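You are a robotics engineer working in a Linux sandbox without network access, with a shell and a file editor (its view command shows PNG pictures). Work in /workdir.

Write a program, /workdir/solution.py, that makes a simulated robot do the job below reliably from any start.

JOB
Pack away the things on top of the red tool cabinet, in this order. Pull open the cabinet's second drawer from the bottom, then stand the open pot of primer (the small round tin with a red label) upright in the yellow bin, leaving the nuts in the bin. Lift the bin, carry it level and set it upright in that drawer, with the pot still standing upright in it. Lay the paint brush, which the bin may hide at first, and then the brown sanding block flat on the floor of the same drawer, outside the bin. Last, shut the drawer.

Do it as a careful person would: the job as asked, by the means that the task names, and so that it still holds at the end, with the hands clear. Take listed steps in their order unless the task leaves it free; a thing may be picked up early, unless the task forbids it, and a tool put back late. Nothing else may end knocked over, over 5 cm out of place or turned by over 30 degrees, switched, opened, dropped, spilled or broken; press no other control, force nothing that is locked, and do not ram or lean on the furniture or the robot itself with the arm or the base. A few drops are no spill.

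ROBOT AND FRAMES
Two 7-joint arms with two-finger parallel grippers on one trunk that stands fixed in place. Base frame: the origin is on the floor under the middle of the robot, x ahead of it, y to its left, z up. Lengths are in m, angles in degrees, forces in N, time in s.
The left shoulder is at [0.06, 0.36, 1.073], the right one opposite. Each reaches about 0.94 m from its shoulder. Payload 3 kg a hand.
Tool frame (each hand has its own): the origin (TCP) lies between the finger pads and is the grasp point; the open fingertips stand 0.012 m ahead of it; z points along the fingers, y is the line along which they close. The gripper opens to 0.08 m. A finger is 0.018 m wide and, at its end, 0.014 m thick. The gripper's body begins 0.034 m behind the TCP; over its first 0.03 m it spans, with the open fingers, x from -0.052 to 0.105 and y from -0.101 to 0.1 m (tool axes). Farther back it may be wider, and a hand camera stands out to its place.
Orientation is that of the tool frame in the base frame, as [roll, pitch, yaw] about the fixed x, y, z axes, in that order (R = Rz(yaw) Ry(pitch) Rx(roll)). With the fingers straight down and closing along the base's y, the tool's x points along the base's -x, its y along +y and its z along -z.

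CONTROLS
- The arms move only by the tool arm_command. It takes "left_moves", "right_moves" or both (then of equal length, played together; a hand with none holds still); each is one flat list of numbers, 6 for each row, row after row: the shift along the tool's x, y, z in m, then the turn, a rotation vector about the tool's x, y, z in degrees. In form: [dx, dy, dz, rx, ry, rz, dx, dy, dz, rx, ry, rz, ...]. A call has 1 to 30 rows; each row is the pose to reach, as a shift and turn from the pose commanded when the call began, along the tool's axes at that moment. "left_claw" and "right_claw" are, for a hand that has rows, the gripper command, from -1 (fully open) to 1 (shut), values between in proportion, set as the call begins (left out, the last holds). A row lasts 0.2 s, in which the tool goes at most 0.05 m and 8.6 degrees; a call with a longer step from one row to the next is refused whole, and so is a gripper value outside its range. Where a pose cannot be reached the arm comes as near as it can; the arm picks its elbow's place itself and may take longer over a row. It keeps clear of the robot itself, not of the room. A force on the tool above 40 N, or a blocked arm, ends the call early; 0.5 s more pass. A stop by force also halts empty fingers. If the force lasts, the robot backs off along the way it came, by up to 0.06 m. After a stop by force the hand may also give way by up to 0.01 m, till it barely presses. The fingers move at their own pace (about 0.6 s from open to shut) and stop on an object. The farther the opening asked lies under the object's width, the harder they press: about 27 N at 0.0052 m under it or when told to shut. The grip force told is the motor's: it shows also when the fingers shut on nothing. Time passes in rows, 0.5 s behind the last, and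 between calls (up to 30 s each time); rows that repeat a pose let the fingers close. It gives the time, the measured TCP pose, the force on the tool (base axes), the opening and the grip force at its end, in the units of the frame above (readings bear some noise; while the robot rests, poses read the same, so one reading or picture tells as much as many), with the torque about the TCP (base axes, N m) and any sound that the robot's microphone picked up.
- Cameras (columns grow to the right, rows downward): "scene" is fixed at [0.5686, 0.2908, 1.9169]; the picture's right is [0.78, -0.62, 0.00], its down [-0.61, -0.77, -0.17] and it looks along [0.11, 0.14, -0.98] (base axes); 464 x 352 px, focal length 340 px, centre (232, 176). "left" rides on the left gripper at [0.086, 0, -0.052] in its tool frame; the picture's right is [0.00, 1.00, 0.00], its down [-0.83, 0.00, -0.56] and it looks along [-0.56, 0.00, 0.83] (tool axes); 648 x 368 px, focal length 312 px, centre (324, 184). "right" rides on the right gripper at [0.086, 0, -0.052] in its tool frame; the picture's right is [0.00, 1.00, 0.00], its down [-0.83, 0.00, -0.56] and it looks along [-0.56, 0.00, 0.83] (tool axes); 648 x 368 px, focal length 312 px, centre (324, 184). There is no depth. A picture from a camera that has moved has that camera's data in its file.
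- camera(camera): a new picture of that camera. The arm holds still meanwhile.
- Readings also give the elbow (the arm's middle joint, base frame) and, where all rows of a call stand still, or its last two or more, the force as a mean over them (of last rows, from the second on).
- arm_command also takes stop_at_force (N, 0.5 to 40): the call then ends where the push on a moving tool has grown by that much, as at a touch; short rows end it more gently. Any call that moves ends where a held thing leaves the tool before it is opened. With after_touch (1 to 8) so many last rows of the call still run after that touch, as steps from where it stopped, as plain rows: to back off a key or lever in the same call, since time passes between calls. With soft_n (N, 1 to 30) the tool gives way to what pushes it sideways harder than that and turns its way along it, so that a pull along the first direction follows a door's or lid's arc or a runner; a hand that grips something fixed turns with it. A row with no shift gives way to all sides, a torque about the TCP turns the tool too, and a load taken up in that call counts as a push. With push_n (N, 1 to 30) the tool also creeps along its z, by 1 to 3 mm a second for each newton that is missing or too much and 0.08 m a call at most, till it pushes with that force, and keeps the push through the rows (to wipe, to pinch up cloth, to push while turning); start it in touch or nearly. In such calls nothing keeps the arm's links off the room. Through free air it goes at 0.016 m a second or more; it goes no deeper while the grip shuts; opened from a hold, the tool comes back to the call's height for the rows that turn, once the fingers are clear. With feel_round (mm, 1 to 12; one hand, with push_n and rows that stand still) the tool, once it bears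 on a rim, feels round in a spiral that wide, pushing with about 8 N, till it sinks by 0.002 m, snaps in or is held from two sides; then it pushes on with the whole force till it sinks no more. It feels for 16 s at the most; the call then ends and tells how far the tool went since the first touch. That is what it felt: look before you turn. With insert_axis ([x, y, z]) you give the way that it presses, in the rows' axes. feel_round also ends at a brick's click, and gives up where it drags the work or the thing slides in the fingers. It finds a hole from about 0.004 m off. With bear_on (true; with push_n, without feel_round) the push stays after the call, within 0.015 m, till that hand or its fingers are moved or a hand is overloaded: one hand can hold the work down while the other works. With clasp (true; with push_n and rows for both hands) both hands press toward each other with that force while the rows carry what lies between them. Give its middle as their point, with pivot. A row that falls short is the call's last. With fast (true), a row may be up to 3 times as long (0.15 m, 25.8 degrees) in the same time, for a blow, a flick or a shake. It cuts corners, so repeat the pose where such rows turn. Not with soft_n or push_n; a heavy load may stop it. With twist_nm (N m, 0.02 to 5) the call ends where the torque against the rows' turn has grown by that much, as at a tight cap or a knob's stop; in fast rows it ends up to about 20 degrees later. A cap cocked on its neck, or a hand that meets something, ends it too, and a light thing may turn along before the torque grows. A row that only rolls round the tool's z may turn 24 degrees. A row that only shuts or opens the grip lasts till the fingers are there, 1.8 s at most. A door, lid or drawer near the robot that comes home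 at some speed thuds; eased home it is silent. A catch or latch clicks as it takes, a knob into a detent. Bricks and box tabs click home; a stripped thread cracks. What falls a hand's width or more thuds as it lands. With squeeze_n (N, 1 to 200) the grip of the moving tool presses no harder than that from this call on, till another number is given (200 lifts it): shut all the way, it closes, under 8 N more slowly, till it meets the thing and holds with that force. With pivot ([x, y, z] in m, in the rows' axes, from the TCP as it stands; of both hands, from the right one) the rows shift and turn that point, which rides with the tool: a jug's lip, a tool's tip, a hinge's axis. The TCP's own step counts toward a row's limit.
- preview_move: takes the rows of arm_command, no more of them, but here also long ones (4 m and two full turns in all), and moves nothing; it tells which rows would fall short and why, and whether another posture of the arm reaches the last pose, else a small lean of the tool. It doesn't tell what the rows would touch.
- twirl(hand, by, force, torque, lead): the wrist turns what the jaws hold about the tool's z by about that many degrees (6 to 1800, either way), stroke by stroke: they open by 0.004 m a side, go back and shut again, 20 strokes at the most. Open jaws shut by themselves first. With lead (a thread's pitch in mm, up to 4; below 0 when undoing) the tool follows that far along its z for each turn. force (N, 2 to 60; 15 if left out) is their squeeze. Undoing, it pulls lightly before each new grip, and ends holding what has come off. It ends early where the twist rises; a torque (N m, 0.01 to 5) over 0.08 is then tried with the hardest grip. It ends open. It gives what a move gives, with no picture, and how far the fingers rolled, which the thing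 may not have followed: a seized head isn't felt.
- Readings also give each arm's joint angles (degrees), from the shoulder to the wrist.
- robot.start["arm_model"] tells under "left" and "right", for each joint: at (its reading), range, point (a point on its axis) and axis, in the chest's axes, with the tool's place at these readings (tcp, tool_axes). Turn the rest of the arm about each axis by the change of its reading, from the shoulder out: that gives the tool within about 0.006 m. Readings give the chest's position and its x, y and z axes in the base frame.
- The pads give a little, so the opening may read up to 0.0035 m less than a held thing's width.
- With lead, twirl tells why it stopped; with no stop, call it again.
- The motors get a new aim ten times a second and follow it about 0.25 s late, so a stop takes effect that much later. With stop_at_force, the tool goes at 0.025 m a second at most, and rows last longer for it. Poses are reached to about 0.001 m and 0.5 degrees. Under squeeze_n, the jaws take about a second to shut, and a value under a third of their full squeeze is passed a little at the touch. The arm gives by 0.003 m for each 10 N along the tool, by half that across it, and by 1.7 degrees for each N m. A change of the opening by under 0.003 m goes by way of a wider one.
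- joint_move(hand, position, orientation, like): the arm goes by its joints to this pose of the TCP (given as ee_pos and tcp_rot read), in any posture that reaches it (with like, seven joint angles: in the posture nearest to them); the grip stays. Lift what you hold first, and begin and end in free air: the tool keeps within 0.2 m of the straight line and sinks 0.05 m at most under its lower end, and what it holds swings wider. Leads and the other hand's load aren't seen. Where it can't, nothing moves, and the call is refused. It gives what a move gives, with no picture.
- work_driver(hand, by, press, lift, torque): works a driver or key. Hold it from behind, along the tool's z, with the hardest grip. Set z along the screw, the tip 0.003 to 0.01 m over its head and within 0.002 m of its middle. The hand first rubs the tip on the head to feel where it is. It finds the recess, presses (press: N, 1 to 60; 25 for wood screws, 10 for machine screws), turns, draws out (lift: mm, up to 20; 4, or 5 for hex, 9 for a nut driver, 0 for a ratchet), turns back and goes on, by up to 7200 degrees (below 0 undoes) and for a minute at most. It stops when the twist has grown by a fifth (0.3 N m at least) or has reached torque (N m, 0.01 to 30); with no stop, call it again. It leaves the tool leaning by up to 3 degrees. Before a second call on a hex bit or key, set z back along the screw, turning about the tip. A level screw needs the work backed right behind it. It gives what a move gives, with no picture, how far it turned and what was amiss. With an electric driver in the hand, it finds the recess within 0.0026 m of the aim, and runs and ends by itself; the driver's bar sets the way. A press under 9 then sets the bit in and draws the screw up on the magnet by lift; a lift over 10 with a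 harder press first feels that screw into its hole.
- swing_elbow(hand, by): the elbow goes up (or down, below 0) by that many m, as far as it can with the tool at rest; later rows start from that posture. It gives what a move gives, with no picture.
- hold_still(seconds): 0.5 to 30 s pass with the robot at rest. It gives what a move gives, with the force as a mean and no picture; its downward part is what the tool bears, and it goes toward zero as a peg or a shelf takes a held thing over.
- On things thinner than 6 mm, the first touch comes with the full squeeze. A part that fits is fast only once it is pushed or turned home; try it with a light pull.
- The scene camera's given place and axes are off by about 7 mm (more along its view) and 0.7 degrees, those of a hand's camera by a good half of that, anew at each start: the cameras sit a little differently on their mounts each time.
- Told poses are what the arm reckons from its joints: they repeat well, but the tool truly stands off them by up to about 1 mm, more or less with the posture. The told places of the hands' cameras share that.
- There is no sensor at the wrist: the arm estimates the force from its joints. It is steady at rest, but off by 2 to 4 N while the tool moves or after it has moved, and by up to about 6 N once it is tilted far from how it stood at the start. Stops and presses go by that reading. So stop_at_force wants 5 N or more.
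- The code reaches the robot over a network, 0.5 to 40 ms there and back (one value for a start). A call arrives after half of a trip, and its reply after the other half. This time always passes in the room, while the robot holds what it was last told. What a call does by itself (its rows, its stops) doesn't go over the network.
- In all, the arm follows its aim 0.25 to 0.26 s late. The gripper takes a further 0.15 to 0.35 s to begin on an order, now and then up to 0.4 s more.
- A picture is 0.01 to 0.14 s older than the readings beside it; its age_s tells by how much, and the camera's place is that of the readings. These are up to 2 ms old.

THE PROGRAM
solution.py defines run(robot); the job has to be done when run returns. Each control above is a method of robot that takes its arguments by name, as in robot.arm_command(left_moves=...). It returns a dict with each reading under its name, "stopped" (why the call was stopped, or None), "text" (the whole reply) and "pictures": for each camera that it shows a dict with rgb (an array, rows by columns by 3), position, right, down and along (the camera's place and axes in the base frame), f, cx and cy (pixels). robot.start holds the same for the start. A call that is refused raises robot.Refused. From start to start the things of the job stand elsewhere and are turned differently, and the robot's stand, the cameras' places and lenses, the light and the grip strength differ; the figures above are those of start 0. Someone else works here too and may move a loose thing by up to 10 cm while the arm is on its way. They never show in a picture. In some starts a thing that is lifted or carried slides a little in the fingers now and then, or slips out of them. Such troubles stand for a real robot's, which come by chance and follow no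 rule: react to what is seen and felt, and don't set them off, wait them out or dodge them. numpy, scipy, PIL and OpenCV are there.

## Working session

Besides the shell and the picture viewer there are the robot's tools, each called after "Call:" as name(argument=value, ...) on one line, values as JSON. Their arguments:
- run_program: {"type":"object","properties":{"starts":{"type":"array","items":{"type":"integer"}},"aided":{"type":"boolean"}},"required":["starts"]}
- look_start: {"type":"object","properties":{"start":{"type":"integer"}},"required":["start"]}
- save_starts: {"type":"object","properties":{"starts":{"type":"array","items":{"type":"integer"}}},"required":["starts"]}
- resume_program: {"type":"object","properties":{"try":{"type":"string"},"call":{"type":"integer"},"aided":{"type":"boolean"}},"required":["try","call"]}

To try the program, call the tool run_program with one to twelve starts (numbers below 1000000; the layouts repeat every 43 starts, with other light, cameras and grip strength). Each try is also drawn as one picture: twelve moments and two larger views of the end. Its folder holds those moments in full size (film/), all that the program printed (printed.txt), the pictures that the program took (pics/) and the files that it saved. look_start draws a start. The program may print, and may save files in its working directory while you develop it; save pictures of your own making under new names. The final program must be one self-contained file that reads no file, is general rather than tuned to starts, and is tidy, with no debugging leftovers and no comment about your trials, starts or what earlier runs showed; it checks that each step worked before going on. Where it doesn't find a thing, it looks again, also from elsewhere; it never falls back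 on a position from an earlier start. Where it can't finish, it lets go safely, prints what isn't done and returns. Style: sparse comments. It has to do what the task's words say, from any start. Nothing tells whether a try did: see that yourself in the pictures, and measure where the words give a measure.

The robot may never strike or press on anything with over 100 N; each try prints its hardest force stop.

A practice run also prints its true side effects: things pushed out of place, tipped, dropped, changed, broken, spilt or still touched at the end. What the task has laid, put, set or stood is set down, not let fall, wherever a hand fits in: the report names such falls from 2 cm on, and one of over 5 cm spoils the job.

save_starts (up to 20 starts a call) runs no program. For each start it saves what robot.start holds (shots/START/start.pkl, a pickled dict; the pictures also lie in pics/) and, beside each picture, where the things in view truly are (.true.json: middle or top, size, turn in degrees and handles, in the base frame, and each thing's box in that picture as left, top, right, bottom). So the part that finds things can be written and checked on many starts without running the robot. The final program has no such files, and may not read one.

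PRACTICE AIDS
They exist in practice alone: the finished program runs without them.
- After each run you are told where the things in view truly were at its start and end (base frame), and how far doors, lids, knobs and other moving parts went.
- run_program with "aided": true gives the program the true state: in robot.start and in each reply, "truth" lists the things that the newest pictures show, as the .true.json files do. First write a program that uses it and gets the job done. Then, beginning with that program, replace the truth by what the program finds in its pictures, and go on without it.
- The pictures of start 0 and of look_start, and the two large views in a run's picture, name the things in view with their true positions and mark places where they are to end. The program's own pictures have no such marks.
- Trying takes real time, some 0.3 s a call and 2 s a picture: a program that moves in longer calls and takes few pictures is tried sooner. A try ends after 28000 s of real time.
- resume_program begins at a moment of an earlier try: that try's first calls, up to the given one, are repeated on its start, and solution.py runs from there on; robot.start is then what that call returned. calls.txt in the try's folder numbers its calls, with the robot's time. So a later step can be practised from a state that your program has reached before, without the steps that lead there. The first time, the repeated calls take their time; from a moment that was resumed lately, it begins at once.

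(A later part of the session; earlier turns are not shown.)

```bash
cd /workdir/dev; cat p3_arm.py p4_things.py
```

```text
# ---------------------------------------------------------------- driving the robot

class Trouble(Exception):
    """A step did not work out."""


class Arm:
    """One arm of the real robot. `readings` is shared and always holds the newest reply."""

    def __init__(self, robot, side, readings):
        self.robot, self.side, self.readings = robot, side, readings
        self.kin = Kinematics(side, robot.start)
        self.parked = None
        self.mount = inv(self.T) @ camera_pose(robot.start["pictures"][side])

    def read(self, name):
        return np.array(self.readings[f"{self.side}_{name}"], float)

    @property
    def q(self):
        return self.read("joint angles")

    @property
    def T(self):
        return pose(self.read("ee_pos"), Rotation.from_euler("xyz", self.read("tcp_rot"), degrees=True).as_matrix())

    @property
    def opening(self):
        return float(self.read("grip_width"))

    def riding(self):
        return np.vstack([HAND_BALLS, finger_balls(self.opening)])

    def body(self, q=None):
        centres, radii, _ = self.kin.body(self.q if q is None else q, self.riding())
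        return np.column_stack([centres[0], radii])

    def call(self, control, **arguments):
        reply = getattr(self.robot, control)(**arguments)
        self.readings.update(reply)
        DBG(self, control, arguments, reply)  #D
        return reply["stopped"]

    def rows(self, poses, **options):
        """Plays tool poses as rows; tells why it stopped early, if it did."""
        for i in range(0, len(poses), 30):
            back, rows = inv(self.T), []
            for T in poses[i:i + 30]:
                D = back @ T
                rows += [*D[:3, 3], *Rotation.from_matrix(D[:3, :3]).as_rotvec(degrees=True)]
            stopped = self.call("arm_command", **{self.side + "_moves": [float(v) for v in rows]}, **options)
            if stopped:
                return stopped
        return None

    def slide(self, T, step=0.02, angle=4.0, **options):
        return self.rows(between(self.T, T, step, angle), **options)

    def grip(self, opening, **options):
        claw = float(np.clip(1 - opening / 0.04, -1, 1))
        self.call("arm_command", **{self.side + "_moves": [0.0] * 24, self.side + "_claw": claw}, **options)

    def step(self, q, depth=0):
        T = self.kin.tool(q)
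        try:
            return self.call("joint_move", hand=self.side, position=T[:3, 3].tolist(), like=q.tolist(),
                             orientation=Rotation.from_matrix(T[:3, :3]).as_euler("xyz", degrees=True).tolist())
        except self.robot.Refused as refusal:
            DBG(self, "refused", q, refusal)  #D
            if depth == 2:
                raise Trouble(f"the {self.side} arm refused a move: {refusal}")
            return self.step((self.q + q) / 2, depth + 1) or self.step(q, depth + 1)

    def travel(self, way):
        """Runs along a way in joint space, in pieces short enough for the robot to keep to it."""
        for a, b in zip(way, way[1:]):
            tips = self.kin.frames(np.linspace(a, b, 9))[:, 7, :3, 3]
            length = np.linalg.norm(np.diff(tips, axis=0), axis=1).sum()
            n = int(np.ceil(max(length / 0.16, np.abs(b - a).max() / 40, 1e-3)))
            for q in np.linspace(a, b, n + 1)[1:]:
                stopped = self.step(q)
                if stopped:
                    raise Trouble(f"the {self.side} arm was stopped: {stopped}")

    def carry(self, space, path, trail):
        """Runs a path in smooth rows, and steers the elbow back to the trail where it would stray."""
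        i = 0
        while i < len(path):
            q, j = self.q[None], i
            while j < min(len(path), i + 6):
                q, arrived = self.kin.settle(q, path[j])
                spare, planned = space.room([q[0], trail[j]])
                if not arrived[0] or np.abs(q - trail[j]).max() > 14 or spare < min(planned - .005, .015):
                    break
                j += 1
            if j > i:
                stopped = self.rows(through([self.T] + path[i:j], .02, 5)[1:])
            else:
                try:
                    stopped = self.step(self.kin.settle(trail[i][None], path[i])[0][0])
                except Trouble:
                    stopped = self.slide(path[i])
            if stopped:
                return stopped
            i = max(j, i + 1)
        return None


# ---------------------------------------------------------------- the cabinet and the things
# The cabinet's frame lies on the floor under the middle of the handles: x into the cabinet, y to the left.

MAT, RIM, HANDLE, DRAWER_FLOOR = 0.96, 0.97, 0.545, 0.366
DRAWER_FRONT, WALL, WALL_TOP, NUTS = 0.044, 0.2985, 0.502, 0.013


def furniture(C, out):
    """Boxes round the cabinet with its drawer `out`. The first two are those that things stand on."""
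    D = C @ shift(x=-out)
    return [block(C, (.028, -.342, .05), (.49, .342, MAT)),
            block(D, (.03, -.3, .33), (.45, .3, DRAWER_FLOOR)),
            block(C, (.028, -.342, .9), (.042, .342, RIM)), block(C, (.477, -.342, .9), (.49, .342, RIM)),
            block(C, (.028, -.342, .9), (.49, -.328, RIM)), block(C, (.028, .328, .9), (.49, .342, RIM)),
            block(C, (-.005, -.29, .625), (.03, .29, .936)), block(C, (-.005, -.29, .05), (.03, .29, .33)),
            block(D, (-.005, -.29, .533), (.03, .29, .558)), block(D, (.028, -.315, .34), (.046, .315, .561)),
            block(D, (.03, -.306, .34), (.45, -.291, .507)), block(D, (.03, .291, .34), (.45, .306, .507)),
            block(C, (.08, -.41, .86), (.44, -.34, .95)),
            block(C, (-.225, -2, 0), (.52, -.5, .9)), block(C, (-.12, -1.2, .8), (.45, -.64, 1.6)),
            block(C, (.02, .54, 0), (.6, 1.5, 2.2)), block(C, (.62, -2, 0), (.8, 2, 2.5))]


Grasp = namedtuple("Grasp", "T opening width price")
RED, TAN, YELLOW, PALE, DARK, CABINET, UNSURE = range(7)


def corners(*spans):
    return np.array(list(itertools.product(*spans)), float)


def ring(radius, z, count=24):
    angles = np.linspace(0, 2 * np.pi, count, endpoint=False)
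    return np.column_stack([radius * np.cos(angles), radius * np.sin(angles), np.full(count, z)])


def tip_depth(tilt):
    """How far the fingertips reach below the grasp point."""
    return .012 * np.cos(np.radians(tilt)) + .009 * abs(np.sin(np.radians(tilt)))


def deepest(at, most, boxes):
    """The greatest depth, up to `most`, at which the hand of a grasp `at(depth)` keeps off some boxes."""
    depths = np.arange(most, .005, -.001)
    free = clearance([at(d) for d in depths], np.vstack([HAND_BALLS, HAND_EDGES]), boxes) > .004
    return depths[np.argmax(free)] if free.any() else depths[-1]


class Thing:
    """A loose thing. Its frame lies under its middle, x along its length.

    Each of its `looks` has convex parts, and how much each colour inside their outline speaks for it."""
    name, half, height, weight = "", (0, 0), 0.0, 0.0
    press_points, looks, period, least_fit = (), (), 360, .7

    def __init__(self):
        self.pose, self.error, self.fell = None, np.inf, False

    def hold(self, grasp, opening):
        """The tool's pose on the thing while that is carried level, the fingers standing so far open."""
        return grasp.T

    def outline(self):
        return [part for parts, _ in self.looks for part in parts]

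    def boxes(self, grow=0.0):
        x, y = self.half
        return [block(self.pose, (-x, -y, 0), (x, y, self.height), grow)]

    def balls(self):
        x, y = self.half
        counts = np.ceil(np.array([2 * x, 2 * y, self.height]) / .03).astype(int) + 1
        return balls(.007, (.006 - x, .006 - y, .007), (x - .006, y - .006, self.height - .007), counts=counts)


class Pot(Thing):
    name, half, height, weight, period = "pot", (.052, .052), .074, 3.5, 0
    looks = (([ring(.046, .074)], (1, 0, -.6, .6, -.3)),
             ([np.vstack([ring(.051, 0), ring(.051, .074)])], (1.5, 0, 0, 0, 0)))

    def boxes(self, grow=0.0):
        return [block(self.pose, (0, 0, 0), (0, 0, self.height), .052 + grow)]

    def balls(self):
        return np.insert(np.vstack([ring(.04, z, 15) for z in (.012, .037, .062)]), 3, .012, 1)

    def grasps(self):
        grasps, tin = [], [block(pose(), (0, 0, 0), (0, 0, self.height), .052)]
        for side, tilt in itertools.product((-1, 1), (-45, -38, -28, 0, 8, 15, 22, 30, 38, 45)):
            def at(depth):
                return pointing(0, side * .0495, self.height - depth, 0, tilt)

            deep = deepest(at, .031 - tip_depth(tilt), tin)
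            grasps += [Grasp(turn("z", yaw) @ at(depth), .034, .003, abs(tilt - 10) / 80 + 50 * (.019 - depth))
                       for depth in np.arange(deep, .0075, -.008) for yaw in range(0, 360, 20)]
        return grasps


class Bin(Thing):
    """Its low end points along x."""
    name, half, height, weight, least_fit = "bin", (.1175, .075), .125, 8.4, .55
    looks = (([np.vstack([corners(x, y, [0]) * (.113, .0715, 0), corners(x, y, [z]) * (.113 + z / 28, .0715 + z / 42, 1)])
               for x, y, z in (((-1, 1), (-1, 1), .07), ((-1, 1), (-1, -.95), .125), ((-1, 1), (.95, 1), .125),
                               ((-1, -.94), (-1, 1), .125))], (-.25, -.25, 1, -.5, -1)),)

    def boxes(self, grow=0.0):
        if grow:
            return super().boxes(grow)
        return [block(self.pose, (-.1175, -.075, 0), (.1175, -.068, .125)),
                block(self.pose, (-.1175, .068, 0), (.1175, .075, .125)),
                block(self.pose, (-.1175, -.075, 0), (-.1, .075, .125)),
                block(self.pose, (.108, -.075, 0), (.1175, .075, .072))]

    def hold(self, grasp, opening):
        """Held by a wall it sags, and more so the wider its weight pries the fingers."""
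        sag = np.clip(3.5 + 2000 * (opening - .003), 3.5, 11) * np.sign(grasp.T[1, 3])
        return pose(grasp.T[:3, 3], (turn("x", -sag) @ grasp.T)[:3, :3])

    def grasps(self):
        grasps, solid = [], [block(pose(), (-.1175, -.075, 0), (.1175, .075, self.height))]
        for side, yaw, tilt in itertools.product((-1, 1), (0, 180), (-10, 0, 10, 20, 28)):
            def at(depth):
                return pointing(0, side * .0695, self.height - depth, yaw, tilt)

            depth = deepest(at, .035 - tip_depth(tilt), solid)
            grasps.append(Grasp(at(depth), .03, .003, abs(tilt) / 40 + 50 * (.023 - depth)))
        return grasps


class Brush(Thing):
    """Its bristles point along x."""
    name, half, height, weight = "brush", (.11, .026), .017, 0.5
    press_points = ((.035, 0, .016), (-.07, 0, .017))
    looks = (([np.vstack([corners([x], (-y, y), (.005, .012)) for x, y in part]) for part in (
        ((-.111, .005), (-.102, .013), (-.086, .0165), (-.04, .0105)), ((-.04, .0105), (-.025, .0115)),
        ((-.025, .0115), (-.0065, .02), (.0165, .0245)))], (1, 0, 0, 0, -1)),
             ([corners((.018, .054), (-.025, .025), (.002, .015))], (-1, 0, 0, .7, -.1)))

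    def grasps(self):
        return [Grasp(pointing(x, 0, .001 + tip_depth(tilt), yaw, tilt), opening, width, price + abs(tilt) / 80)
                for x, opening, width, price in ((.035, .08, .05, 0), (-.075, .065, .03, .25))
                for yaw in (0, 180) for tilt in (-12, 0, 12, 24, 36)]


class Block(Thing):
    name, half, height, weight, period = "sanding block", (.055, .031), .03, 0.5, 180
    looks = (([corners((-.0545, .0545), (-.0305, .0305), (.003, .028))], (-.5, 1, 0, -.3, -1)),)
    press_points = ((0, 0, .03),)

    def grasps(self):
        return [Grasp(pointing(0, 0, tip + tip_depth(tilt), yaw, tilt), .08, .061, 20 * tip + abs(tilt) / 80)
                for tip in (.003, .014) for yaw in (0, 180) for tilt in (-12, 0, 12, 24, 36)]
```

```bash
cd /workdir/dev; cat p6_job.py
```

```text
# ---------------------------------------------------------------- the job

Plan = namedtuple("Plan", "cost arm grasp hold place style path trail taken over low")
Style = namedtuple("Style", "lift pull spin aside")
HOVER, LOWERING = 0.09, 0.03


class Planner:
    """Plans moves from what is known of the room."""

    def __init__(self, arms, things):
        self.arms, self.things = arms, things
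        self.pot, self.bin, self.brush, self.block = things
        self.cabinet, self.out, self.failed = None, 0.0, []

    def other(self, arm):
        return self.arms[1 - self.arms.index(arm)]

    def place_of(self, thing):
        if thing.pose is None:
            return None
        if thing is self.pot and self.bin.pose is not None:
            local = apply(inv(self.bin.pose), thing.pose[:3, 3])
            if (np.abs(local) < (*self.bin.half, .03)).all():
                return "bin"
        return "drawer" if thing.pose[2, 3] < MAT - .1 else "top"

    def rides(self, thing, carrier):
        return thing is self.pot and carrier is self.bin and self.place_of(thing) == "bin"

    def put(self, thing, T, error=np.inf):
        """Notes a thing's pose, or with None that it is lost."""
        if self.rides(self.pot, thing):
            self.put(self.pot, None if T is None else T @ inv(thing.pose) @ self.pot.pose)
        thing.pose, thing.error = T, error

    def set_out(self, out):
        for thing in self.things:
            if thing.pose is not None and thing.pose[2, 3] < MAT - .1:
                thing.pose = shift(*self.cabinet[:3, 0] * (self.out - out)) @ thing.pose
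        self.out = out

    def boxes(self, without=None, grow=0.0):
        """The obstacles. Things on the mat may be grown, and then one that is lost fills the whole mat."""
        boxes = furniture(self.cabinet, self.out)
        for thing in self.things:
            if thing.pose is None:
                boxes += [block(self.cabinet, (.03, -.34, MAT), (.49, .34, MAT + thing.height))] * (grow > 0)
            elif thing is not without and not self.rides(thing, without):
                boxes += thing.boxes(grow if self.place_of(thing) == "top" else 0.0)
        return boxes

    def space(self, arm, boxes, riding=HAND_BALLS):
        other = self.other(arm)
        return Space(arm.kin, boxes, other.body(other.parked), riding)

    def tool_gaps(self, poses, boxes, riding):
        """Clearance of the hand, and of fingers and load, which may touch what things stand on."""
        return np.minimum(clearance(poses, np.vstack([HAND_BALLS, HAND_EDGES]), boxes + STAND),
                          clearance(poses, riding, boxes[2:] + STAND))

    def best_stroke(self, strokes, boxes, enough=8):
        """Of (price, arm, path, note), the best that an arm can run without steering: arm, path, posture, note."""
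        found = []
        for price, arm, path, note in sorted(strokes, key=lambda s: s[0]):
            space = self.space(arm, boxes)
            if len(space.postures(path[-1], 24)):
                result = space.follow(space.postures(path[0], 36), path)
                if result:
                    found.append((price + result[0], arm, path, result[1][0], note))
                    if len(found) == enough:
                        break
        return min(found, key=lambda f: f[0])[1:] if found else None

    def across_drawer(self):
        """Arms with places across the drawer's width, priced by how well they lie for the arm."""
        for arm, y in itertools.product(self.arms, (-.2, -.1, 0, .1, .2)):
            aside = abs(y - apply(inv(self.cabinet), arm.kin.shoulder)[1])
            yield abs(aside - .25) / 4 + abs(y) / 5, arm, y

    def handle_stroke(self, out):
        strokes = []
        for (price, arm, y), yaw, roll in itertools.product(self.across_drawer(), (0, -28, 28), (90, -90)):
            G = self.cabinet @ flat(-self.out, y, HANDLE, yaw) @ turn("y", 98) @ turn("z", roll + 180)
            end = shift(*self.cabinet[:3, 0] * (self.out - out)) @ G
            strokes.append((price + abs(yaw) / 400, arm, through([G @ shift(z=-.04), G, end @ shift(z=-.025)]), G))
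        return self.best_stroke(strokes, self.boxes(), 16)

    def hook_stroke(self, out):
        """Shut fingers dip in behind the drawer's front and draw it on."""
        strokes, start = [], DRAWER_FRONT + .026 - self.out
        for (price, arm, y), first, last, spin in itertools.product(
                self.across_drawer(), (-10, -22), (0, 15, 30), (0, 180)):
            keys = [self.cabinet @ pointing(x, y, z, 0, tilt) @ turn("z", spin) for x, z, tilt in (
                (start, .595, first), (start, .547, first), (DRAWER_FRONT + .009 + last / 7000 - out, .547, last))]
            keys.append(shift(*self.cabinet[:3, 0] * .03 + .045 * UP) @ keys[-1])
            strokes.append((price + (last - first) / 400, arm, through(keys), keys))
        return self.best_stroke(strokes, self.boxes(), 12)

    def wall_stroke(self, out):
        """The fingers pinch a side wall of the drawer and run it in to `out`."""
        strokes, way, boxes = [], self.out - out, self.boxes()
        for side, x, tilt, spin in itertools.product((-1, 1), (-.055, -.08, -.11), (-20, -10, 0, 12, 25), (0, 180)):
            G = self.cabinet @ pointing(x - way, side * WALL, WALL_TOP - .008, 0, tilt) @ turn("z", spin)
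            if self.tool_gaps([G, G @ shift(z=-.03), G @ shift(z=-.06)], boxes, finger_balls(.034)).min() > .004:
                end = shift(*self.cabinet[:3, 0] * way) @ G
                path = through([G @ shift(z=-.06), G, end, shift(z=.04) @ end])
                strokes += [(abs(tilt) / 200 + np.linalg.norm(G[:2, 3] - arm.kin.shoulder[:2]) / 8, arm, path, G)
                            for arm in self.arms]
        return self.best_stroke(strokes, furniture(self.cabinet, 0)[:8] + boxes[12:], 16)

    def shut_stroke(self):
        """Shut fingertips push the handle home, leaning further back as it goes in."""
        strokes = []
        for (price, arm, y), first, (last, spin) in itertools.product(
                self.across_drawer(), (-48, -25, -5, 8, 18), ((-48, 0), (-72, 180))):
            keys = [self.cabinet @ pointing(x, y, HANDLE + (.002 if tilt < -20 else -.004), 0, tilt)
                    @ shift(.009, 0, -.012) @ turn("z", spin)
                    for x, tilt in ((-self.out - .028, first if self.out > .08 else last),
                                    (-min(self.out, .025) - .004, last), (-.002, last))]
            touching = shift(*self.cabinet[:3, 0] * .02) @ keys[0]
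            if min(self.tool_gaps(keys[0], self.boxes(), finger_balls(0))[0],
                   clearance(touching, np.vstack([HAND_BALLS, HAND_EDGES]), self.boxes())[0]) > .005:
                strokes.append((price + (first - last) / 400, arm, through(keys), keys))
        return self.best_stroke(strokes, furniture(self.cabinet, 0), 12)

    def drag_stroke(self, thing):
        """A fingertip presses on a thing that lies too far off for a grasp and draws it nearer."""
        strokes, boxes, outline = [], self.boxes(without=thing), thing.balls()
        for arm, point, veer, tilt, length in itertools.product(
                self.arms, thing.press_points, (0, -25, 25, -50, 50), (20, 35, 45, 52), (.16, .1, .05)):
            p = apply(thing.pose, point)
            outward = p - arm.kin.shoulder
            heading = np.degrees(np.arctan2(outward[1], outward[0]))
            way = -length * turn("z", heading + veer)[:3, 0]
            slid = [shift(*way * k) @ thing.pose for k in (.2, .4, .6, .8, 1)]
            gaps = clearance([thing.pose] + slid, outline, boxes[2:])
            reach = np.linalg.norm((outward + way)[:2])
            if gaps[1:].min() < min(gaps[0], .015) or gaps[-1] < .015 or not self.on_mat(slid[-1], outline):
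                continue
            keys = [pointing(*q, heading + 180, t) @ shift(.009, 0, -.012) for q, t in (
                (p + .05 * UP + .1 * way + turn("z", heading)[:3, 0] * -tilt / 1500, tilt), (p + .012 * UP, tilt),
                (p, tilt), (p + way, max(10, tilt - 220 * length)))]
            price = 4 * max(reach - .68, 0) + tilt / 100 + abs(veer) / 200 + 3 * abs(point[0]) + strain(gaps[-1], .05)
            if reach < .9 and self.tool_gaps(keys, boxes, finger_balls(0)).min() > .002:
                strokes.append((price, arm, through(keys), keys))
        return self.best_stroke(strokes, boxes, 5)

    def on_mat(self, T, outline):
        corners = apply(inv(self.cabinet) @ T, outline[:, :3])
        return (np.abs(corners[:, :2] - (.26, 0)) < (.205, .315)).all()

    def places_in_bin(self):
        return [(0.0, self.bin.pose @ flat(0, 0, NUTS, yaw)) for yaw in range(0, 360, 10)]

    def places_in_drawer(self, thing):
        """Priced so that the bin takes the far end and each thing leaves room for the next."""
        front = DRAWER_FRONT - self.out
        later = [t for t in (self.brush, self.block) if self.place_of(t) == "top"]
        shoulders = [apply(inv(self.cabinet), self.nearest_arm(t.pose).kin.shoulder)[1] for t in later]
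        far_end = -np.sign(np.mean(shoulders)) if later else 1.0
        places = []
        for x, y, yaw in itertools.product(front / 2 + np.arange(-.06, .061, .03) - .002, np.arange(-.21, .211, .02),
                                           range(0, 360, 90 if thing is self.bin else 30)):
            T = self.cabinet @ flat(x, y, DRAWER_FLOOR, yaw)
            if thing is self.bin:
                price = 4 * (.21 - far_end * y)
            else:
                price = abs(np.sin(np.radians(2 * yaw))) / 8
            places.append((price + abs(x - front / 2), T))
        places = self.free_places(thing, places)
        if thing is self.brush and self.block in later:
            spots = np.array([T for _, T in self.free_places(self.block, self.places_in_drawer(self.block))])
            hands = spots @ pointing(0, 0, .017, 0, 0)
            hands = hands[self.tool_gaps(hands, self.boxes(), finger_balls(.08)) > .012]
            outline = np.vstack([finger_balls(.08), moved(pointing(0, 0, .017, 0, 0), self.block.balls())])
            x, y = thing.half
            places = [(price + 2 * strain((clearance(hands, outline, [block(T, (-x, -y, 0), (x, y, .1))]) > .02).mean()
                                          if len(hands) else 0, .4), T) for price, T in places]
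        return places

    def places_on_top(self, thing, arm):
        """Other free places on the mat, priced by their distance from the arm that is to take the thing on."""
        places, outline = [], thing.balls()
        for x, y, spin in itertools.product(np.arange(.11, .42, .03), np.arange(-.27, .271, .03), range(-90, 91, 15)):
            T = flat(*apply(self.cabinet, (x, y, MAT)), yaw_of(thing.pose) + spin)
            reach = np.linalg.norm((T[:3, 3] - arm.kin.shoulder)[:2])
            way = np.linalg.norm(T[:3, 3] - thing.pose[:3, 3])
            if self.on_mat(T, outline) and (way > .035 or thing is self.bin and abs(spin) > 20):
                places.append((8 * max(reach - .66, 0) + way, T))
        return self.free_places(thing, places, ample=.05)

    def free_places(self, thing, places, ample=.025):
        gaps = clearance([T for _, T in places], thing.balls(), self.boxes(without=thing)[2:])
        return [(price + strain(g, ample), T) for (price, T), g in zip(places, gaps) if g > .01]

    def nearest_arm(self, T):
        return min(self.arms, key=lambda arm: np.linalg.norm(T[:3, 3] - arm.kin.shoulder))

    def carry_way(self, arm, A, B, style):
        """Upright poses of a thing from A to over B, and from there to just above B."""
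        a, b, yaw = A[:3, 3], B[:3, 3], yaw_of(A)
        end = yaw + wrap(yaw_of(B) - yaw) + style.spin
        inward = unit((arm.kin.shoulder - a) * (1, 1, 0))
        height = style.lift + (MAT if max(a[2], b[2]) > MAT - .1 else DRAWER_FLOOR)
        keys = [(*a, yaw)]
        if a[2] < height - .008:
            keys += [(*a[:2], min(a[2] + .02, height), yaw), (*(a + style.pull * inward)[:2], height, yaw)]
        height = keys[-1][2]
        if a[2] > MAT - .1 > b[2]:
            y = np.clip(apply(inv(self.cabinet), b)[1] + style.aside, -.24, .24)
            keys.append((*apply(self.cabinet, (-.165, y, height)), (yaw + 2 * end) / 3))
            height = .58
        keys.append((*b[:2], height, end))
        return level_way(keys), level_way([keys[-1], (*b[:2], b[2] + LOWERING, end)])[1:]

    def trace(self, thing, arm, grasp, place, style, start=None, held=False, guide=None):
        """The whole course of one way to move a thing, or None. It begins at the hover unless the thing is held."""
        boxes = self.boxes(without=thing)
        over, down = self.carry_way(arm, thing.pose, place, style)
        riding = np.vstack([finger_balls(grasp.width), moved(inv(grasp.T), thing.balls())])
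        gaps = self.tool_gaps([T @ grasp.T for T in over + down], boxes, riding)
        if (gaps < np.minimum(.007, gaps[0] - .001 + .004 * np.arange(len(gaps)))).any():
            return None
        hold = thing.hold(grasp, arm.opening if held else grasp.width)
        G, rest = thing.pose @ grasp.T, place @ hold
        reach = [arm.T] if held else through([G @ shift(z=-HOVER), G])
        carried = reach + [T @ hold for T in over[1:] + down]
        path = carried + through([rest, rest @ shift(z=-.06)])
        space = self.space(arm, boxes)
        if not all(len(arm.kin.postures(T, 30)) for T in path[::2]):
            return None
        starts = space.postures(path[0], 40) if start is None else arm.kin.settle(start[None], path[0], 8)[0]
        result = space.follow(starts, path, free=range(len(reach) + (not held), len(carried)))
        if result is None and guide is not None:
            result = space.retrace(guide, path)
        if result is None:
            return None
        cost = result[0] + strain(gaps, .03).mean() + len(path) / 150
        if thing.press_points and self.bin.pose is not None:
            cost += strain(min(np.linalg.norm((T - self.bin.pose)[:2, 3]) for T in over) - .12, .15)
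        return Plan(cost, arm, grasp, hold, place, style, path, result[1],
                    len(reach) - 1, len(carried) - len(down) - 1, len(carried) - 1)

    def grips(self, thing):
        """The ways in which an arm can take a thing where it stands, as (price, arm, grasp)."""
        boxes, grasps, found = self.boxes(without=thing), thing.grasps(), []
        poses = thing.pose @ np.array([g.T for g in grasps])
        fingers = finger_balls(max(g.opening for g in grasps))
        gaps = np.min([self.tool_gaps(poses @ shift(z=-d), boxes, fingers) for d in (0, .03, .06)], 0)
        for arm in self.arms:
            space = self.space(arm, boxes)
            for grasp, G, spare in zip(grasps, poses, gaps):
                if spare > .002:
                    room = space.best_room(G, G @ shift(z=-HOVER))
                    if room > 0:
                        tried = sum(np.less(gap(G, F), (.03, 20)).all() for F in self.failed)
                        found.append((grasp.price + strain(spare, .02) + strain(room, .04) + tried, arm, grasp))
        return found

    def styles(self, thing, place):
        into_bin = thing is self.pot and abs(place[2, 3] - MAT) > .005
        lifts = (.16, .145) if into_bin else (.04, .06, .145)
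        asides = (0, -.15, .15) if place[2, 3] < MAT - .1 else (0,)
        change = wrap(yaw_of(place) - yaw_of(thing.pose))
        spins = (0, -360 * np.sign(change)) if abs(change) > 60 else (0,)
        return [Style(lift, pull, spin, aside) for pull, aside in itertools.product((.02, .1), asides)
                for spin in spins for lift in lifts]

    def plan_move(self, thing, places, grips, start=None, effort=70):
        """The best way found to take a thing to one of the priced places. With `start` it is held already."""
        if not places or not grips:
            return None
        boxes = self.boxes(without=thing)
        spaces = {arm: self.space(arm, boxes) for arm in self.arms}
        spots = np.array([T for _, T in places])
        yaws = yaw_of(spots.transpose(1, 2, 0))
        gaps = np.array([self.tool_gaps(spots @ grasp.T, boxes, finger_balls(min(.08, grasp.width + .025)))
                         for _, _, grasp in grips])
        prices = np.add.outer([g[0] for g in grips], [p[0] for p in places])
        prices += strain(gaps, .02) + np.abs(wrap(yaws - yaw_of(thing.pose))) / 600
        queue, best = np.where(gaps > .005, prices, np.inf), None
        while effort > 0:
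            g, p = np.unravel_index(np.argmin(queue), queue.shape)
            if queue[g, p] + .45 >= (best.cost if best else np.inf):
                break
            _, arm, grasp = grips[g]
            plan, styles = None, self.styles(thing, spots[p])
            over = shift(z=min(MAT + styles[0].lift - spots[p, 2, 3], .2)) @ spots[p]
            room = spaces[arm].best_room(spots[p] @ grasp.T, over @ grasp.T)
            if room > 0:
                plan = next(filter(None, (self.trace(thing, arm, grasp, spots[p], style, start, start is not None)
                                          for style in styles)), None)
            effort -= .03 if room <= 0 else 5 if plan else 2
            if plan:
                plan = plan._replace(cost=prices[g, p] + plan.cost + strain(room, .03))
                best = plan if best is None or plan.cost < best.cost else best
            alike = np.exp(-np.linalg.norm(spots[:, :3, 3] - spots[p, :3, 3], axis=1) / .08
                           - np.abs(wrap(yaws - yaws[p])) / 30)
            queue[g] += alike * (.4 if room > 0 else .1)
            queue[g, p] = np.inf
        return best

    def can_fill(self, arm, bin_pose):
        """How freely the arm could lower the pot into a bin that stands there."""
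        space = self.space(arm, furniture(self.cabinet, self.out))
        poses = [bin_pose @ pointing(.05, 0, .079, yaw, 10) for yaw in (90, -90)]
        return max(space.best_room(T, shift(z=.135) @ T) for T in poses)

    def places_for_bin(self):
        """Places on the mat where the bin can be filled and leaves the way to the pot free."""
        arm = self.nearest_arm(self.bin.pose)
        pot = self.pot.pose[:3, 3]
        wrist = pot + .2 * unit((self.nearest_arm(self.pot.pose).kin.shoulder - pot) * (1, 1, 0))
        places = [(price + 8 * max(.28 - np.linalg.norm(T[:3, 3] - wrist), 0), T)
                  for price, T in self.places_on_top(self.bin, arm)]
        return [(price + strain(room, .08), T) for price, T in sorted(places, key=lambda p: p[0])[:300]
                if (room := self.can_fill(arm, T)) > .02]

    def viewpoint(self, target, span, used=()):
        """An arm and its postures that aim the hand camera at a target from `span` away, far from used places."""
        boxes, options = self.boxes(), []
        for arm, heading, lean in itertools.product(self.arms, range(0, 360, 30), (-30, -15, 0, 15, 30)):
            T = pointing(0, 0, 0, yaw_of(self.cabinet) + heading, 34 - lean)
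            eye = target - span * (T @ arm.mount)[:3, 2]
            T = shift(*eye - (T @ arm.mount)[:3, 3]) @ T
            ray = np.linspace(eye, target, 20)[:-2]
            if min(distance(ray, box).min() for box in boxes[:17] + STAND) > .01:
                space = self.space(arm, boxes, arm.riding())
                q = space.postures(T, 24)
                if len(q):
                    price = strain(space.room(q)) + np.abs(q - arm.q).sum(1) / 800 + abs(lean) / 100
                    price += abs(np.sin(np.radians(heading))) + sum(3 * strain(np.linalg.norm(eye - e), .3) for e in used)
                    options.append((price.min(), arm, q[np.argsort(price)[:3]]))
        return min(options, key=lambda o: o[0])[1:] if options else None
```

```bash
cd /workdir/dev; cat p7_run.py; cat dbg.py
```

```text
class Job(Planner):
    """Does the steps in their order, and looks before and after each."""

    def __init__(self, robot):
        readings = dict(robot.start, **robot.hold_still(seconds=.5))
        super().__init__([Arm(robot, side, readings) for side in SIDES], [Pot(), Bin(), Brush(), Block()])
        self.robot, self.readings = robot, readings

    def go(self, arm, goals):
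        """Moves an empty hand to one of some postures, wide of the loose things where it can."""
        goals = np.atleast_2d(goals)
        for grow in (.1, .04, .005, 0):
            space = Space(arm.kin, self.boxes(grow=grow), self.other(arm).body(), arm.riding())
            if grow == 0 or space.room(np.vstack([arm.q, goals])).min() > 0:
                way = space.route(arm.q, goals, 150 if grow else 1500)
                if way:
                    return arm.travel(way)
        raise Trouble(f"no free way for the {arm.side} arm")

    def choose_parking(self):
        """For each arm a folded posture that is out of the way and out of the scene camera's view."""
        eye = self.robot.start["pictures"]["scene"]["position"]
        watched = apply(self.cabinet, [(x, y, z) for y in np.linspace(-.33, .33, 7) for x, z in (
            (.03, MAT), (.25, MAT), (.47, MAT), (-.3, HANDLE), (-.15, DRAWER_FLOOR))])
        lines = np.linspace(watched, eye, 30)
        for arm in self.arms:
            q = np.array([(a, b, 0, c, 0, 180 - b - c, d) for a in range(-90, 31, 15)
                          for b, c in ((-45, 150), (-60, 150), (-70, 150)) for d in (-60, 0, 60)], float)
            space = Space(arm.kin, furniture(self.cabinet, .375), np.zeros((0, 4)), arm.riding())
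            centres, radii, _ = arm.kin.body(q, arm.riding())
            hidden = [(np.linalg.norm(lines[:, :, None] - c, axis=3) < radii).any((0, 2)).mean() for c in centres]
            inward = (np.sign(arm.kin.shoulder[1]) * centres[..., 1] - radii).min(1)
            forward = (apply(inv(self.cabinet), centres)[..., 0] + radii).max(1)
            cost = 8 * np.array(hidden) + 3 * strain(space.room(q)) + 3 * strain(inward, .2) + forward
            arm.parked = q[np.argmin(cost + np.abs(q - arm.q).sum(1) / 2000)]

    def park(self, *arms):
        for arm in sorted(arms or self.arms, key=lambda a: -a.T[0, 3]):
            if np.abs(arm.q - arm.parked).max() > 10:
                self.go(arm, arm.parked)

    def looks_at(self, target, span, count):
        """Takes a hand camera to several places that see a target, and yields its arm at each."""
        used = []
        for _ in range(count):
            arm, postures = self.viewpoint(target, span, used) or (None, None)
            if arm is None:
                return
            self.park(self.other(arm))
            self.go(arm, postures)
            used.append((arm.T @ arm.mount)[:3, 3])
            yield arm

    def search(self, thing):
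        """Looks for a thing with a hand camera from several sides. Tells whether it was seen."""
        LOG("SEARCH", thing.name)  #D
        spots = [] if thing.pose is None else [(thing.pose[:3, 3], .35)]
        spots.append((apply(self.cabinet, (.25, 0, MAT)), .45))
        if self.out > .15:
            spots.append((apply(self.cabinet, (.02 - self.out / 2, 0, DRAWER_FLOOR)), .45))
        return any(thing in self.eyes.survey(arm.side) for spot in spots for arm in self.looks_at(*spot, 3))

    def find(self, *things):
        self.park()
        seen = self.eyes.survey()
        for thing in things:
            if thing not in seen and not self.search(thing):
                raise Trouble(f"the {thing.name} is not to be seen standing on the cabinet or in the drawer")

    def get_bearings(self):
        self.eyes.find_cabinet()
        self.choose_parking()
        self.park()
        if not any(self.eyes.find_cabinet() for _ in range(2)) or not any(
                map(self.eyes.measure_cabinet, self.looks_at(apply(self.cabinet, (.25, 0, MAT)), .47, 4))):
            raise Trouble("the tool cabinet was not found")
        self.park()
        self.eyes.align_scene()
        self.eyes.survey()
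        for thing in self.things:
            if thing.pose is None:
                self.search(thing)

    def begin(self, stroke, opening):
        if stroke is None:
            raise Trouble("no arm can make the stroke")
        arm, _, q, note = stroke
        self.park(self.other(arm))
        arm.grip(opening)
        self.go(arm, q)
        return arm, note

    def inward(self, way):
        return shift(*self.cabinet[:3, 0] * way)

    def short_of(self, arm, T):
        """How much farther into the cabinet a tool pose lies than the hand."""
        return self.cabinet[:3, 0] @ (T - arm.T)[:3, 3]

    def check_drawer(self):
        self.park()
        seen = self.eyes.drawer()
        OUT(self, seen)  #D
        if seen is not None and abs(seen + .006 - self.out) > .025:
            self.set_out(seen + .006)

    def run_drawer(self, stroke, out, opening, width, away):
        """Grips the handle or a side wall and runs the drawer to `out`."""
        arm, G = self.begin(stroke, opening)
        if not arm.slide(G, stop_at_force=10):
            arm.grip(0, soft_n=5, squeeze_n=12)
            arm.grip(0, squeeze_n=200)
            start = arm.T
            if width / 4 < arm.opening < width + .01:
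                arm.slide(self.inward(self.out - out) @ start, step=.012)
            if width / 4 < arm.opening:
                self.set_out(self.out + self.short_of(arm, start))
            arm.grip(opening)
        arm.slide(away(arm.T))

    def draw_out(self, stroke, out):
        arm, (_, dipped, end, _) = self.begin(stroke, 0)
        if not arm.slide(dipped, stop_at_force=8):
            arm.slide(end, step=.012, angle=2)
            self.set_out(max(self.out, out + .004 + self.short_of(arm, end)))
        arm.slide(self.inward(.03) @ shift(z=.045) @ arm.T)

    @staticmethod
    def first_stroke(plan, outs):
        return next(((stroke, out) for out in outs if (stroke := plan(out))), (None, 0))

    def open_drawer(self):
        self.get_bearings()
        for _ in range(6):
            if self.out < .11:
                self.run_drawer(*self.first_stroke(self.handle_stroke, (.16, .14, .12)), .06, .026,
                                lambda T: T @ shift(z=-.025))
            else:
                self.draw_out(*self.first_stroke(self.hook_stroke, (.365, .35, .335)))
            self.check_drawer()
            if self.out > .325:
                return
        raise Trouble("the drawer did not come open")

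    def push_home(self, stroke):
        arm, (_, near, home) = self.begin(stroke, 0)
        clicked = False
        if not arm.slide(near, step=.01, angle=2):
            arm.slide(self.inward(.012) @ home, step=.003, stop_at_force=15)
            clicked = "click" in self.readings["text"]
        self.set_out(max(0.0, self.short_of(arm, home) - (.01 if clicked else .002)))
        arm.slide(self.inward(-.025) @ arm.T, step=.008)

    def shut_drawer(self):
        self.find(*self.things)
        if [self.place_of(thing) for thing in self.things] != ["bin"] + ["drawer"] * 3:
            raise Trouble("not all things lie where they belong")
        for _ in range(7):
            stroke = self.shut_stroke()
            if stroke:
                self.push_home(stroke)
            else:
                outs = [out for out in (.22, .24, .26, .29) if out < self.out - .02]
                self.run_drawer(*self.first_stroke(self.wall_stroke, outs), .034, .008, lambda T: shift(z=.04) @ T)
            self.check_drawer()
            if self.out < .003:
                return
        raise Trouble("the drawer did not shut")

    def drag(self, thing):
        arm, keys = self.begin(self.drag_stroke(thing), 0)
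        before = thing.pose
        LOG("DRAG", thing.name)  #D
        if self.eyes.inspect(arm, thing) and np.less(gap(before, thing.pose), (.025, 10)).all():
            point = apply(inv(before), keys[2][:3, 3])
            above, touch, end = (shift(*apply(thing.pose, point) - keys[2][:3, 3]) @ T for T in keys[1:])
            if not arm.slide(above, stop_at_force=8) and arm.slide(shift(z=-.008) @ touch, .004, stop_at_force=5):
                arm.slide(shift(z=arm.T[2, 3] - touch[2, 3]) @ end, .008, 2, push_n=8,
                          insert_axis=(-arm.T[2, :3]).tolist())
                self.put(thing, shift(*(arm.T - touch)[:2, 3]) @ thing.pose)
            arm.slide(shift(z=.04) @ arm.T @ shift(z=-.02))

    def aim(self, thing, plan):
        """Takes the open hand over a thing and fits the plan to what it sees from there. Gives that plan, or None."""
        arm, planned = plan.arm, thing.pose
        self.park(self.other(arm))
        arm.grip(.08)
        self.go(arm, plan.trail[0])
        self.eyes.survey()
        for _ in range(3):
            if not self.eyes.inspect(arm, thing) or not np.less(gap(planned, thing.pose), (.03, 15)).all():
                return None
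            plan = self.trace(thing, arm, plan.grasp, plan.place, plan.style, arm.q, guide=plan.trail)
            if plan is None or gap(planned, thing.pose)[0] < .01:
                break
            planned = thing.pose
            arm.slide(plan.path[0])
        return plan

    def take(self, thing, plan):
        """Grips a thing from the hover. Tells whether the fingers hold it."""
        arm, G = plan.arm, plan.path[plan.taken]
        if plan.grasp.opening < .08:
            arm.grip(plan.grasp.opening)
        if not arm.slide(plan.path[1], stop_at_force=8) and arm.slide(G, stop_at_force=8):
            arm.slide(arm.T @ shift(z=-.001))
        if gap(arm.T, G)[0] < .007:
            arm.grip(0)
            if self.holds(plan):
                return True
        self.let_go(plan)
        thing.error = np.inf
        return False

    @staticmethod
    def holds(plan):
        return max(.0008, plan.grasp.width - .008) < plan.arm.opening < plan.grasp.width + .008

    @staticmethod
    def let_go(plan):
        plan.arm.grip(min(.08, plan.grasp.width + .025))
        plan.arm.slide(plan.arm.T @ shift(z=-.06))

    def advance(self, thing, plan, first, last):
        """Carries a thing along a part of its plan. Tells whether it got there in the fingers."""
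        arm, part = plan.arm, slice(first + 1, last + 1)
        stopped = arm.carry(self.space(arm, self.boxes(without=thing)), plan.path[part], plan.trail[part])
        T = arm.T @ inv(plan.hold)
        self.put(thing, flat(*T[:3, 3], yaw_of(T)))
        HELD(self, thing, plan, "advance")  #D
        return not stopped and self.holds(plan)

    def levelled(self, thing, plan):
        """The plan with the hand rolled against the sag that the load has turned out to have."""
        hold = thing.hold(plan.grasp, plan.arm.opening)
        path = [T if i <= plan.taken else T @ inv(plan.hold) @ hold for i, T in enumerate(plan.path)]
        result = self.space(plan.arm, self.boxes(without=thing)).retrace(plan.trail, path)
        return plan._replace(hold=hold, path=path, trail=result[1]) if result else plan

    def look_ahead(self, thing, plan):
        """Looks whether anything about the place of a held thing has been moved."""
        on_top = plan.place[2, 3] > MAT - .1
        near = [t for t in self.things if t is not thing and not self.rides(t, thing)
                and t.pose is not None and (t.pose[2, 3] > MAT - .1) == on_top]
        for camera in ("scene", plan.arm.side) if near else ():
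            self.eyes.look_past(camera, thing, near)

    def replan(self, thing, plan, goal):
        """A plan from where a thing is held: to the same place if that is still good, else to another."""
        arm, place, fresh = plan.arm, plan.place, None
        if goal == "bin":
            place = min((T for _, T in self.places(thing, goal)), key=lambda T: gap(T, plan.place)[1], default=None)
        if place is not None:
            fresh = self.trace(thing, arm, plan.grasp, place, plan.style._replace(spin=0), arm.q, True,
                               plan.trail[plan.over:])
        for other in dict.fromkeys([goal, "top"]):
            if fresh is None:
                LOG("REPLAN", other)  #D
                goal = other
                fresh = self.plan_move(thing, self.places(thing, goal, arm), [(0, arm, plan.grasp)], arm.q)
        return fresh, goal

    @staticmethod
    def set_down(thing, arm, height):
        """Lowers a thing that hangs about so high till it bears."""
        resting = shift(z=-height) @ arm.T
        for _ in range(3):
            before = arm.T[2, 3]
            stopped = arm.slide(shift(z=-.012) @ resting, step=.005, stop_at_force=5 + .9 * thing.weight)
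            if not stopped or arm.T[2, 3] < resting[2, 3] + .008 or arm.T[2, 3] > before - .003:
                return

    def deliver(self, thing, plan, goal):
        """Lifts a gripped thing, carries it over its place, looks at that once more and sets it down."""
        arm, first, arrived = plan.arm, plan.taken + 1, False
        arm.slide(plan.path[first], step=.005, angle=1.5)
        HELD(self, thing, plan, "lifted")  #D
        plan = self.levelled(thing, plan)
        for _ in range(4):
            if self.holds(plan):
                self.advance(thing, plan, first, plan.over)
            if not self.holds(plan):
                break
            self.look_ahead(thing, plan)
            fresh, goal = self.replan(thing, plan, goal)
            if fresh is None:
                break
            plan, first = fresh, 0
            if gap(plan.path[plan.over], arm.T)[0] < .025 and (arrived := self.advance(thing, plan, 0, plan.low)):
                break
        if self.holds(plan):
            self.set_down(thing, arm, LOWERING if arrived else self.drop_of(thing))
            HELD(self, thing, plan, "down")  #D
        thing.fell = not self.holds(plan)
        if arrived and not thing.fell:
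            self.put(thing, plan.place, .006)
        else:
            self.put(thing, shift(z=-self.drop_of(thing)) @ thing.pose)
        self.let_go(plan)

    def drop_of(self, thing):
        """How high a held thing hangs over the mat or the drawer's floor."""
        x, _, z = apply(inv(self.cabinet), thing.pose[:3, 3])
        return z - (MAT if x > .03 and z > MAT - .1 else DRAWER_FLOOR)

    def places(self, thing, goal, arm=None):
        if goal == "bin":
            return self.places_in_bin() if self.bin.pose is not None else []
        if goal == "drawer":
            return self.places_in_drawer(thing)
        return self.places_on_top(thing, arm or self.nearest_arm(thing.pose))

    def next_moves(self, thing, goal):
        """What to move next, where to and its places there: the goal if it can be reached, else somewhere handier."""
        if goal == "bin":
            thing.pose = flat(*thing.pose[:3, 3], yaw_of(self.bin.pose))
            takers = [arm for arm in self.arms if self.can_fill(arm, self.bin.pose) > .005]
            if takers:
                yield thing, goal, self.places(thing, goal)
                yield thing, "top", self.places(thing, "top", takers[0])
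            yield self.bin, "top", self.places_for_bin()
            yield thing, "top", self.places(thing, "top", self.nearest_arm(self.bin.pose))
        else:
            yield thing, goal, self.places(thing, goal)
            if not thing.press_points:
                yield thing, "top", self.places(thing, "top")

    def move(self, thing, goal, places):
        """Tries once to move a thing to one of some places. Tells whether there was a way to try."""
        plan = self.plan_move(thing, places, self.grips(thing))
        if plan:
            NOTE(self, thing, plan)  #D
            try:
                aimed = self.aim(thing, plan)
            except Trouble:
                aimed = None
            if aimed and self.take(thing, aimed):
                self.deliver(thing, aimed, goal)
            else:
                LOG("FAILED", "aim" if not aimed else "take")  #D
                self.failed.append(plan.path[plan.taken])
        return plan is not None

    def bring(self, thing, goal):
        """Moves a thing to the bin or the drawer, first nearer if it is out of easy reach."""
        needed = (self.bin, self.pot) if thing in (self.bin, self.pot) else (thing,)
        for _ in range(12):
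            self.find(*needed)
            if thing is self.bin and self.place_of(self.pot) != "bin":
                raise Trouble("the pot no longer stands in the bin")
            if self.place_of(thing) == goal:
                fell, thing.fell = thing.fell, False
                if not fell or not self.move(thing, goal, self.places(thing, goal)):
                    return
            elif not any(self.move(*move) for move in self.next_moves(thing, goal)):
                if not thing.press_points:
                    raise Trouble(f"no arm can move the {thing.name}")
                self.drag(thing)
        raise Trouble(f"the {thing.name} did not get into the {goal}")

    def give_up(self):
        """Frees the hands; loads have been set down by then."""
        try:
            for arm in self.arms:
                if arm.parked is not None:
                    self.park(arm)
        except (Trouble, self.robot.Refused) as trouble:
            print(f"An arm stays where it is: {trouble}.")


def run(robot):
    job = Job(robot)
    steps = [("open the drawer", job.open_drawer),
             ("stand the pot in the bin", lambda: job.bring(job.pot, "bin")),
             ("set the bin in the drawer", lambda: job.bring(job.bin, "drawer")),
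             ("lay the brush in the drawer", lambda: job.bring(job.brush, "drawer")),
             ("lay the sanding block in the drawer", lambda: job.bring(job.block, "drawer")),
             ("shut the drawer", job.shut_drawer)]
    for i, (_, step) in enumerate(steps):
        try:
            step()
        except (Trouble, robot.Refused) as trouble:
            job.give_up()
            print(f"Stopped: {trouble}. Not done: {', '.join(name for name, _ in steps[i:])}.")
            return
    print("All things are packed away and the drawer is shut.")


import pickle as _pk, time as _tm
_N=[0]; _LOG=[None]; _TR={}; _LAST={}
NAMES={'pot':'primer pot','bin':'nut bin','brush':'paint brush','sanding block':'sanding block'}
def LOG(*a):
    if _LOG[0] is None: _LOG[0]=open('log.txt','w',buffering=1)
    print(*a,file=_LOG[0])
def DBG(arm,control,args,reply):
    if control=='refused': LOG('   REFUSED',arm.side,np.round(args,1),reply); return
    _N[0]+=1
    if control=='joint_move': e='dq %.1f'%np.abs(arm.q-args['like']).max()
    else: e=' '.join(f'{k}={(np.round(v,2) if not k.endswith("moves") else len(v)//6)}' for k,v in args.items()).replace(arm.side+'_','')
    st=(reply['stopped'] or '').split(';')[0].replace('stopped in ','STOP ').replace('the force on the tool changed by as much as was asked','touch').replace(f' ({arm.side} hand)','')
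    LOG(f"  #{_N[0]} {reply['clock']} {arm.side[0]} {control[:5]} {e} p{arm.read('ee_pos').round(3).tolist()} F{arm.read('ft_force').tolist()} T{arm.read('ft_torque').tolist()} w{arm.opening} {arm.read('finger_force')} q{arm.q.round().astype(int).tolist()}",st, *[l for l in reply['text'].split('\n') if 'heard' in l or 'short' in l])
def TRUTH(rep):
    _LAST['seen']=set()
    for t in rep.get('truth') or []:
        if 'top' not in t: _TR[t['name']]=t; _LAST['seen'].add(t['name'])
def TPOSE(th):
    t=_TR[NAMES[th.name]]
    return flat(*t['centre'][:2],t['centre'][2]-th.height/2,t['yaw']-90*(th.name=='bin'))
def SHOT(eyes,cam):
    j=eyes.job; rep=j.robot.camera(camera=cam); _N[0]+=1; TRUTH(rep); _LAST['cam']=cam; pic=rep['pictures'][cam]
    d=dict(pic=pic,cam=cam,truth=dict(_TR),seen=_LAST['seen'],rd={k:v for k,v in j.readings.items() if k not in('pictures','truth')},cab=j.cabinet,belief={t.name:(t.pose,t.error) for t in j.things},out=j.out,corr=eyes.corrections.get(cam))
    _pk.dump(d,open('d%03d_%s.pkl'%(_N[0],cam),'wb'))
    if cam!='scene' and cam not in eyes.corrections:
        arm=[a for a in j.arms if a.side==cam][0]; LOG('MOUNT',cam,(inv(arm.T)@camera_pose(pic))[:3,3].round(4),arm.mount[:3,3].round(4))
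    return pic
def TCAB():
    t=_TR['fifth tool cabinet drawer']; ax=np.array(t['axis']); h=np.array(t['handles'][0])-ax*t['now']
    return flat(h[0],h[1],0,np.round(np.degrees(np.arctan2(-ax[1],-ax[0]))))
def CAB(eyes,tag,sides):
    C=eyes.job.cabinet; e=''
    if 'fifth tool cabinet drawer' in _TR: D=inv(TCAB())@C; e='err %s %.2f'%((D[:2,3]*1000).round(1),yaw_of(D))
    LOG('CAB',tag,C[:2,3].round(3),'%.1f'%yaw_of(C),sides.round(2),e)
def SIGHT(th,found):
    _LAST.setdefault('s',{}).setdefault(th.name,[]).extend('%s%.2f/%.2f%s'%('n' if n=='near' else 'd',s.fit,s.shown,'/%.2f'%s.clear if th.name=='pot' else '') for n,s in found if s.pose is not None)
def CHECK(eyes,view,things,seen):
    out=[]
    for th in things:
        e=''
        if th.pose is None: e='LOST'
        elif NAMES[th.name] in _LAST['seen']:
            D=th.pose-TPOSE(th); a=(wrap((yaw_of(th.pose)-yaw_of(TPOSE(th)))*360/th.period)*th.period/360) if th.period else 0; d=np.linalg.norm(D[:2,3])*1000
            e='%.0fmm %.0fd'%(d,a)+(' WRONG' if d>15 or abs(a)>8 or abs(D[2,3])>.02 else '')+(' TILT%d'%_TR[NAMES[th.name]]['tilt'] if _TR[NAMES[th.name]]['tilt']>3 else '')
        else: e=str(th.pose[:3,3].round(3).tolist())+'%.0f'%yaw_of(th.pose)
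        out.append(f"{th.name[-5:]}{'+' if th in seen else '-'} {' '.join(_LAST.get('s',{}).get(th.name,[]))} {e}")
    _LAST['s']={}
    LOG('SEE #%d'%_N[0],_LAST['cam'][0],' | '.join(out))
def OUT(job,seen):
    LOG('OUT belief %.3f seen %s true %s'%(job.out,None if seen is None else round(seen,3),_TR.get('fifth tool cabinet drawer',{}).get('now')))
def HELD(job,th,plan,tag):
    if not job.robot.start.get('truth'): return
    TRUTH(job.robot.camera(camera=plan.arm.side)); _N[0]+=1; t=_TR.get(NAMES[th.name])
    if t: LOG('HELD',tag,th.name,t['centre'],'tilt',t['tilt'],'slid',((apply(inv(plan.arm.T),t['centre'])-apply(inv(plan.grasp.T),(0,0,th.height/2)))*1000).round(),'w',plan.arm.opening,'pot tilt',_TR.get('primer pot',{}).get('tilt'))
def NOTE(job,thing,plan):
    g=plan.grasp.T; P=inv(job.cabinet)@plan.place
    LOG('PLAN',thing.name,plan.arm.side,'cost %.2f'%plan.cost,'grasp',g[:3,3].round(3),'tilt %.0f'%np.degrees(np.arcsin(g[2,0])),'place',P[:3,3].round(3),'%.0f'%yaw_of(P),tuple(float(v) for v in plan.style),len(plan.path),'cpu %.0f'%_tm.process_time())
_N[0]=1
```

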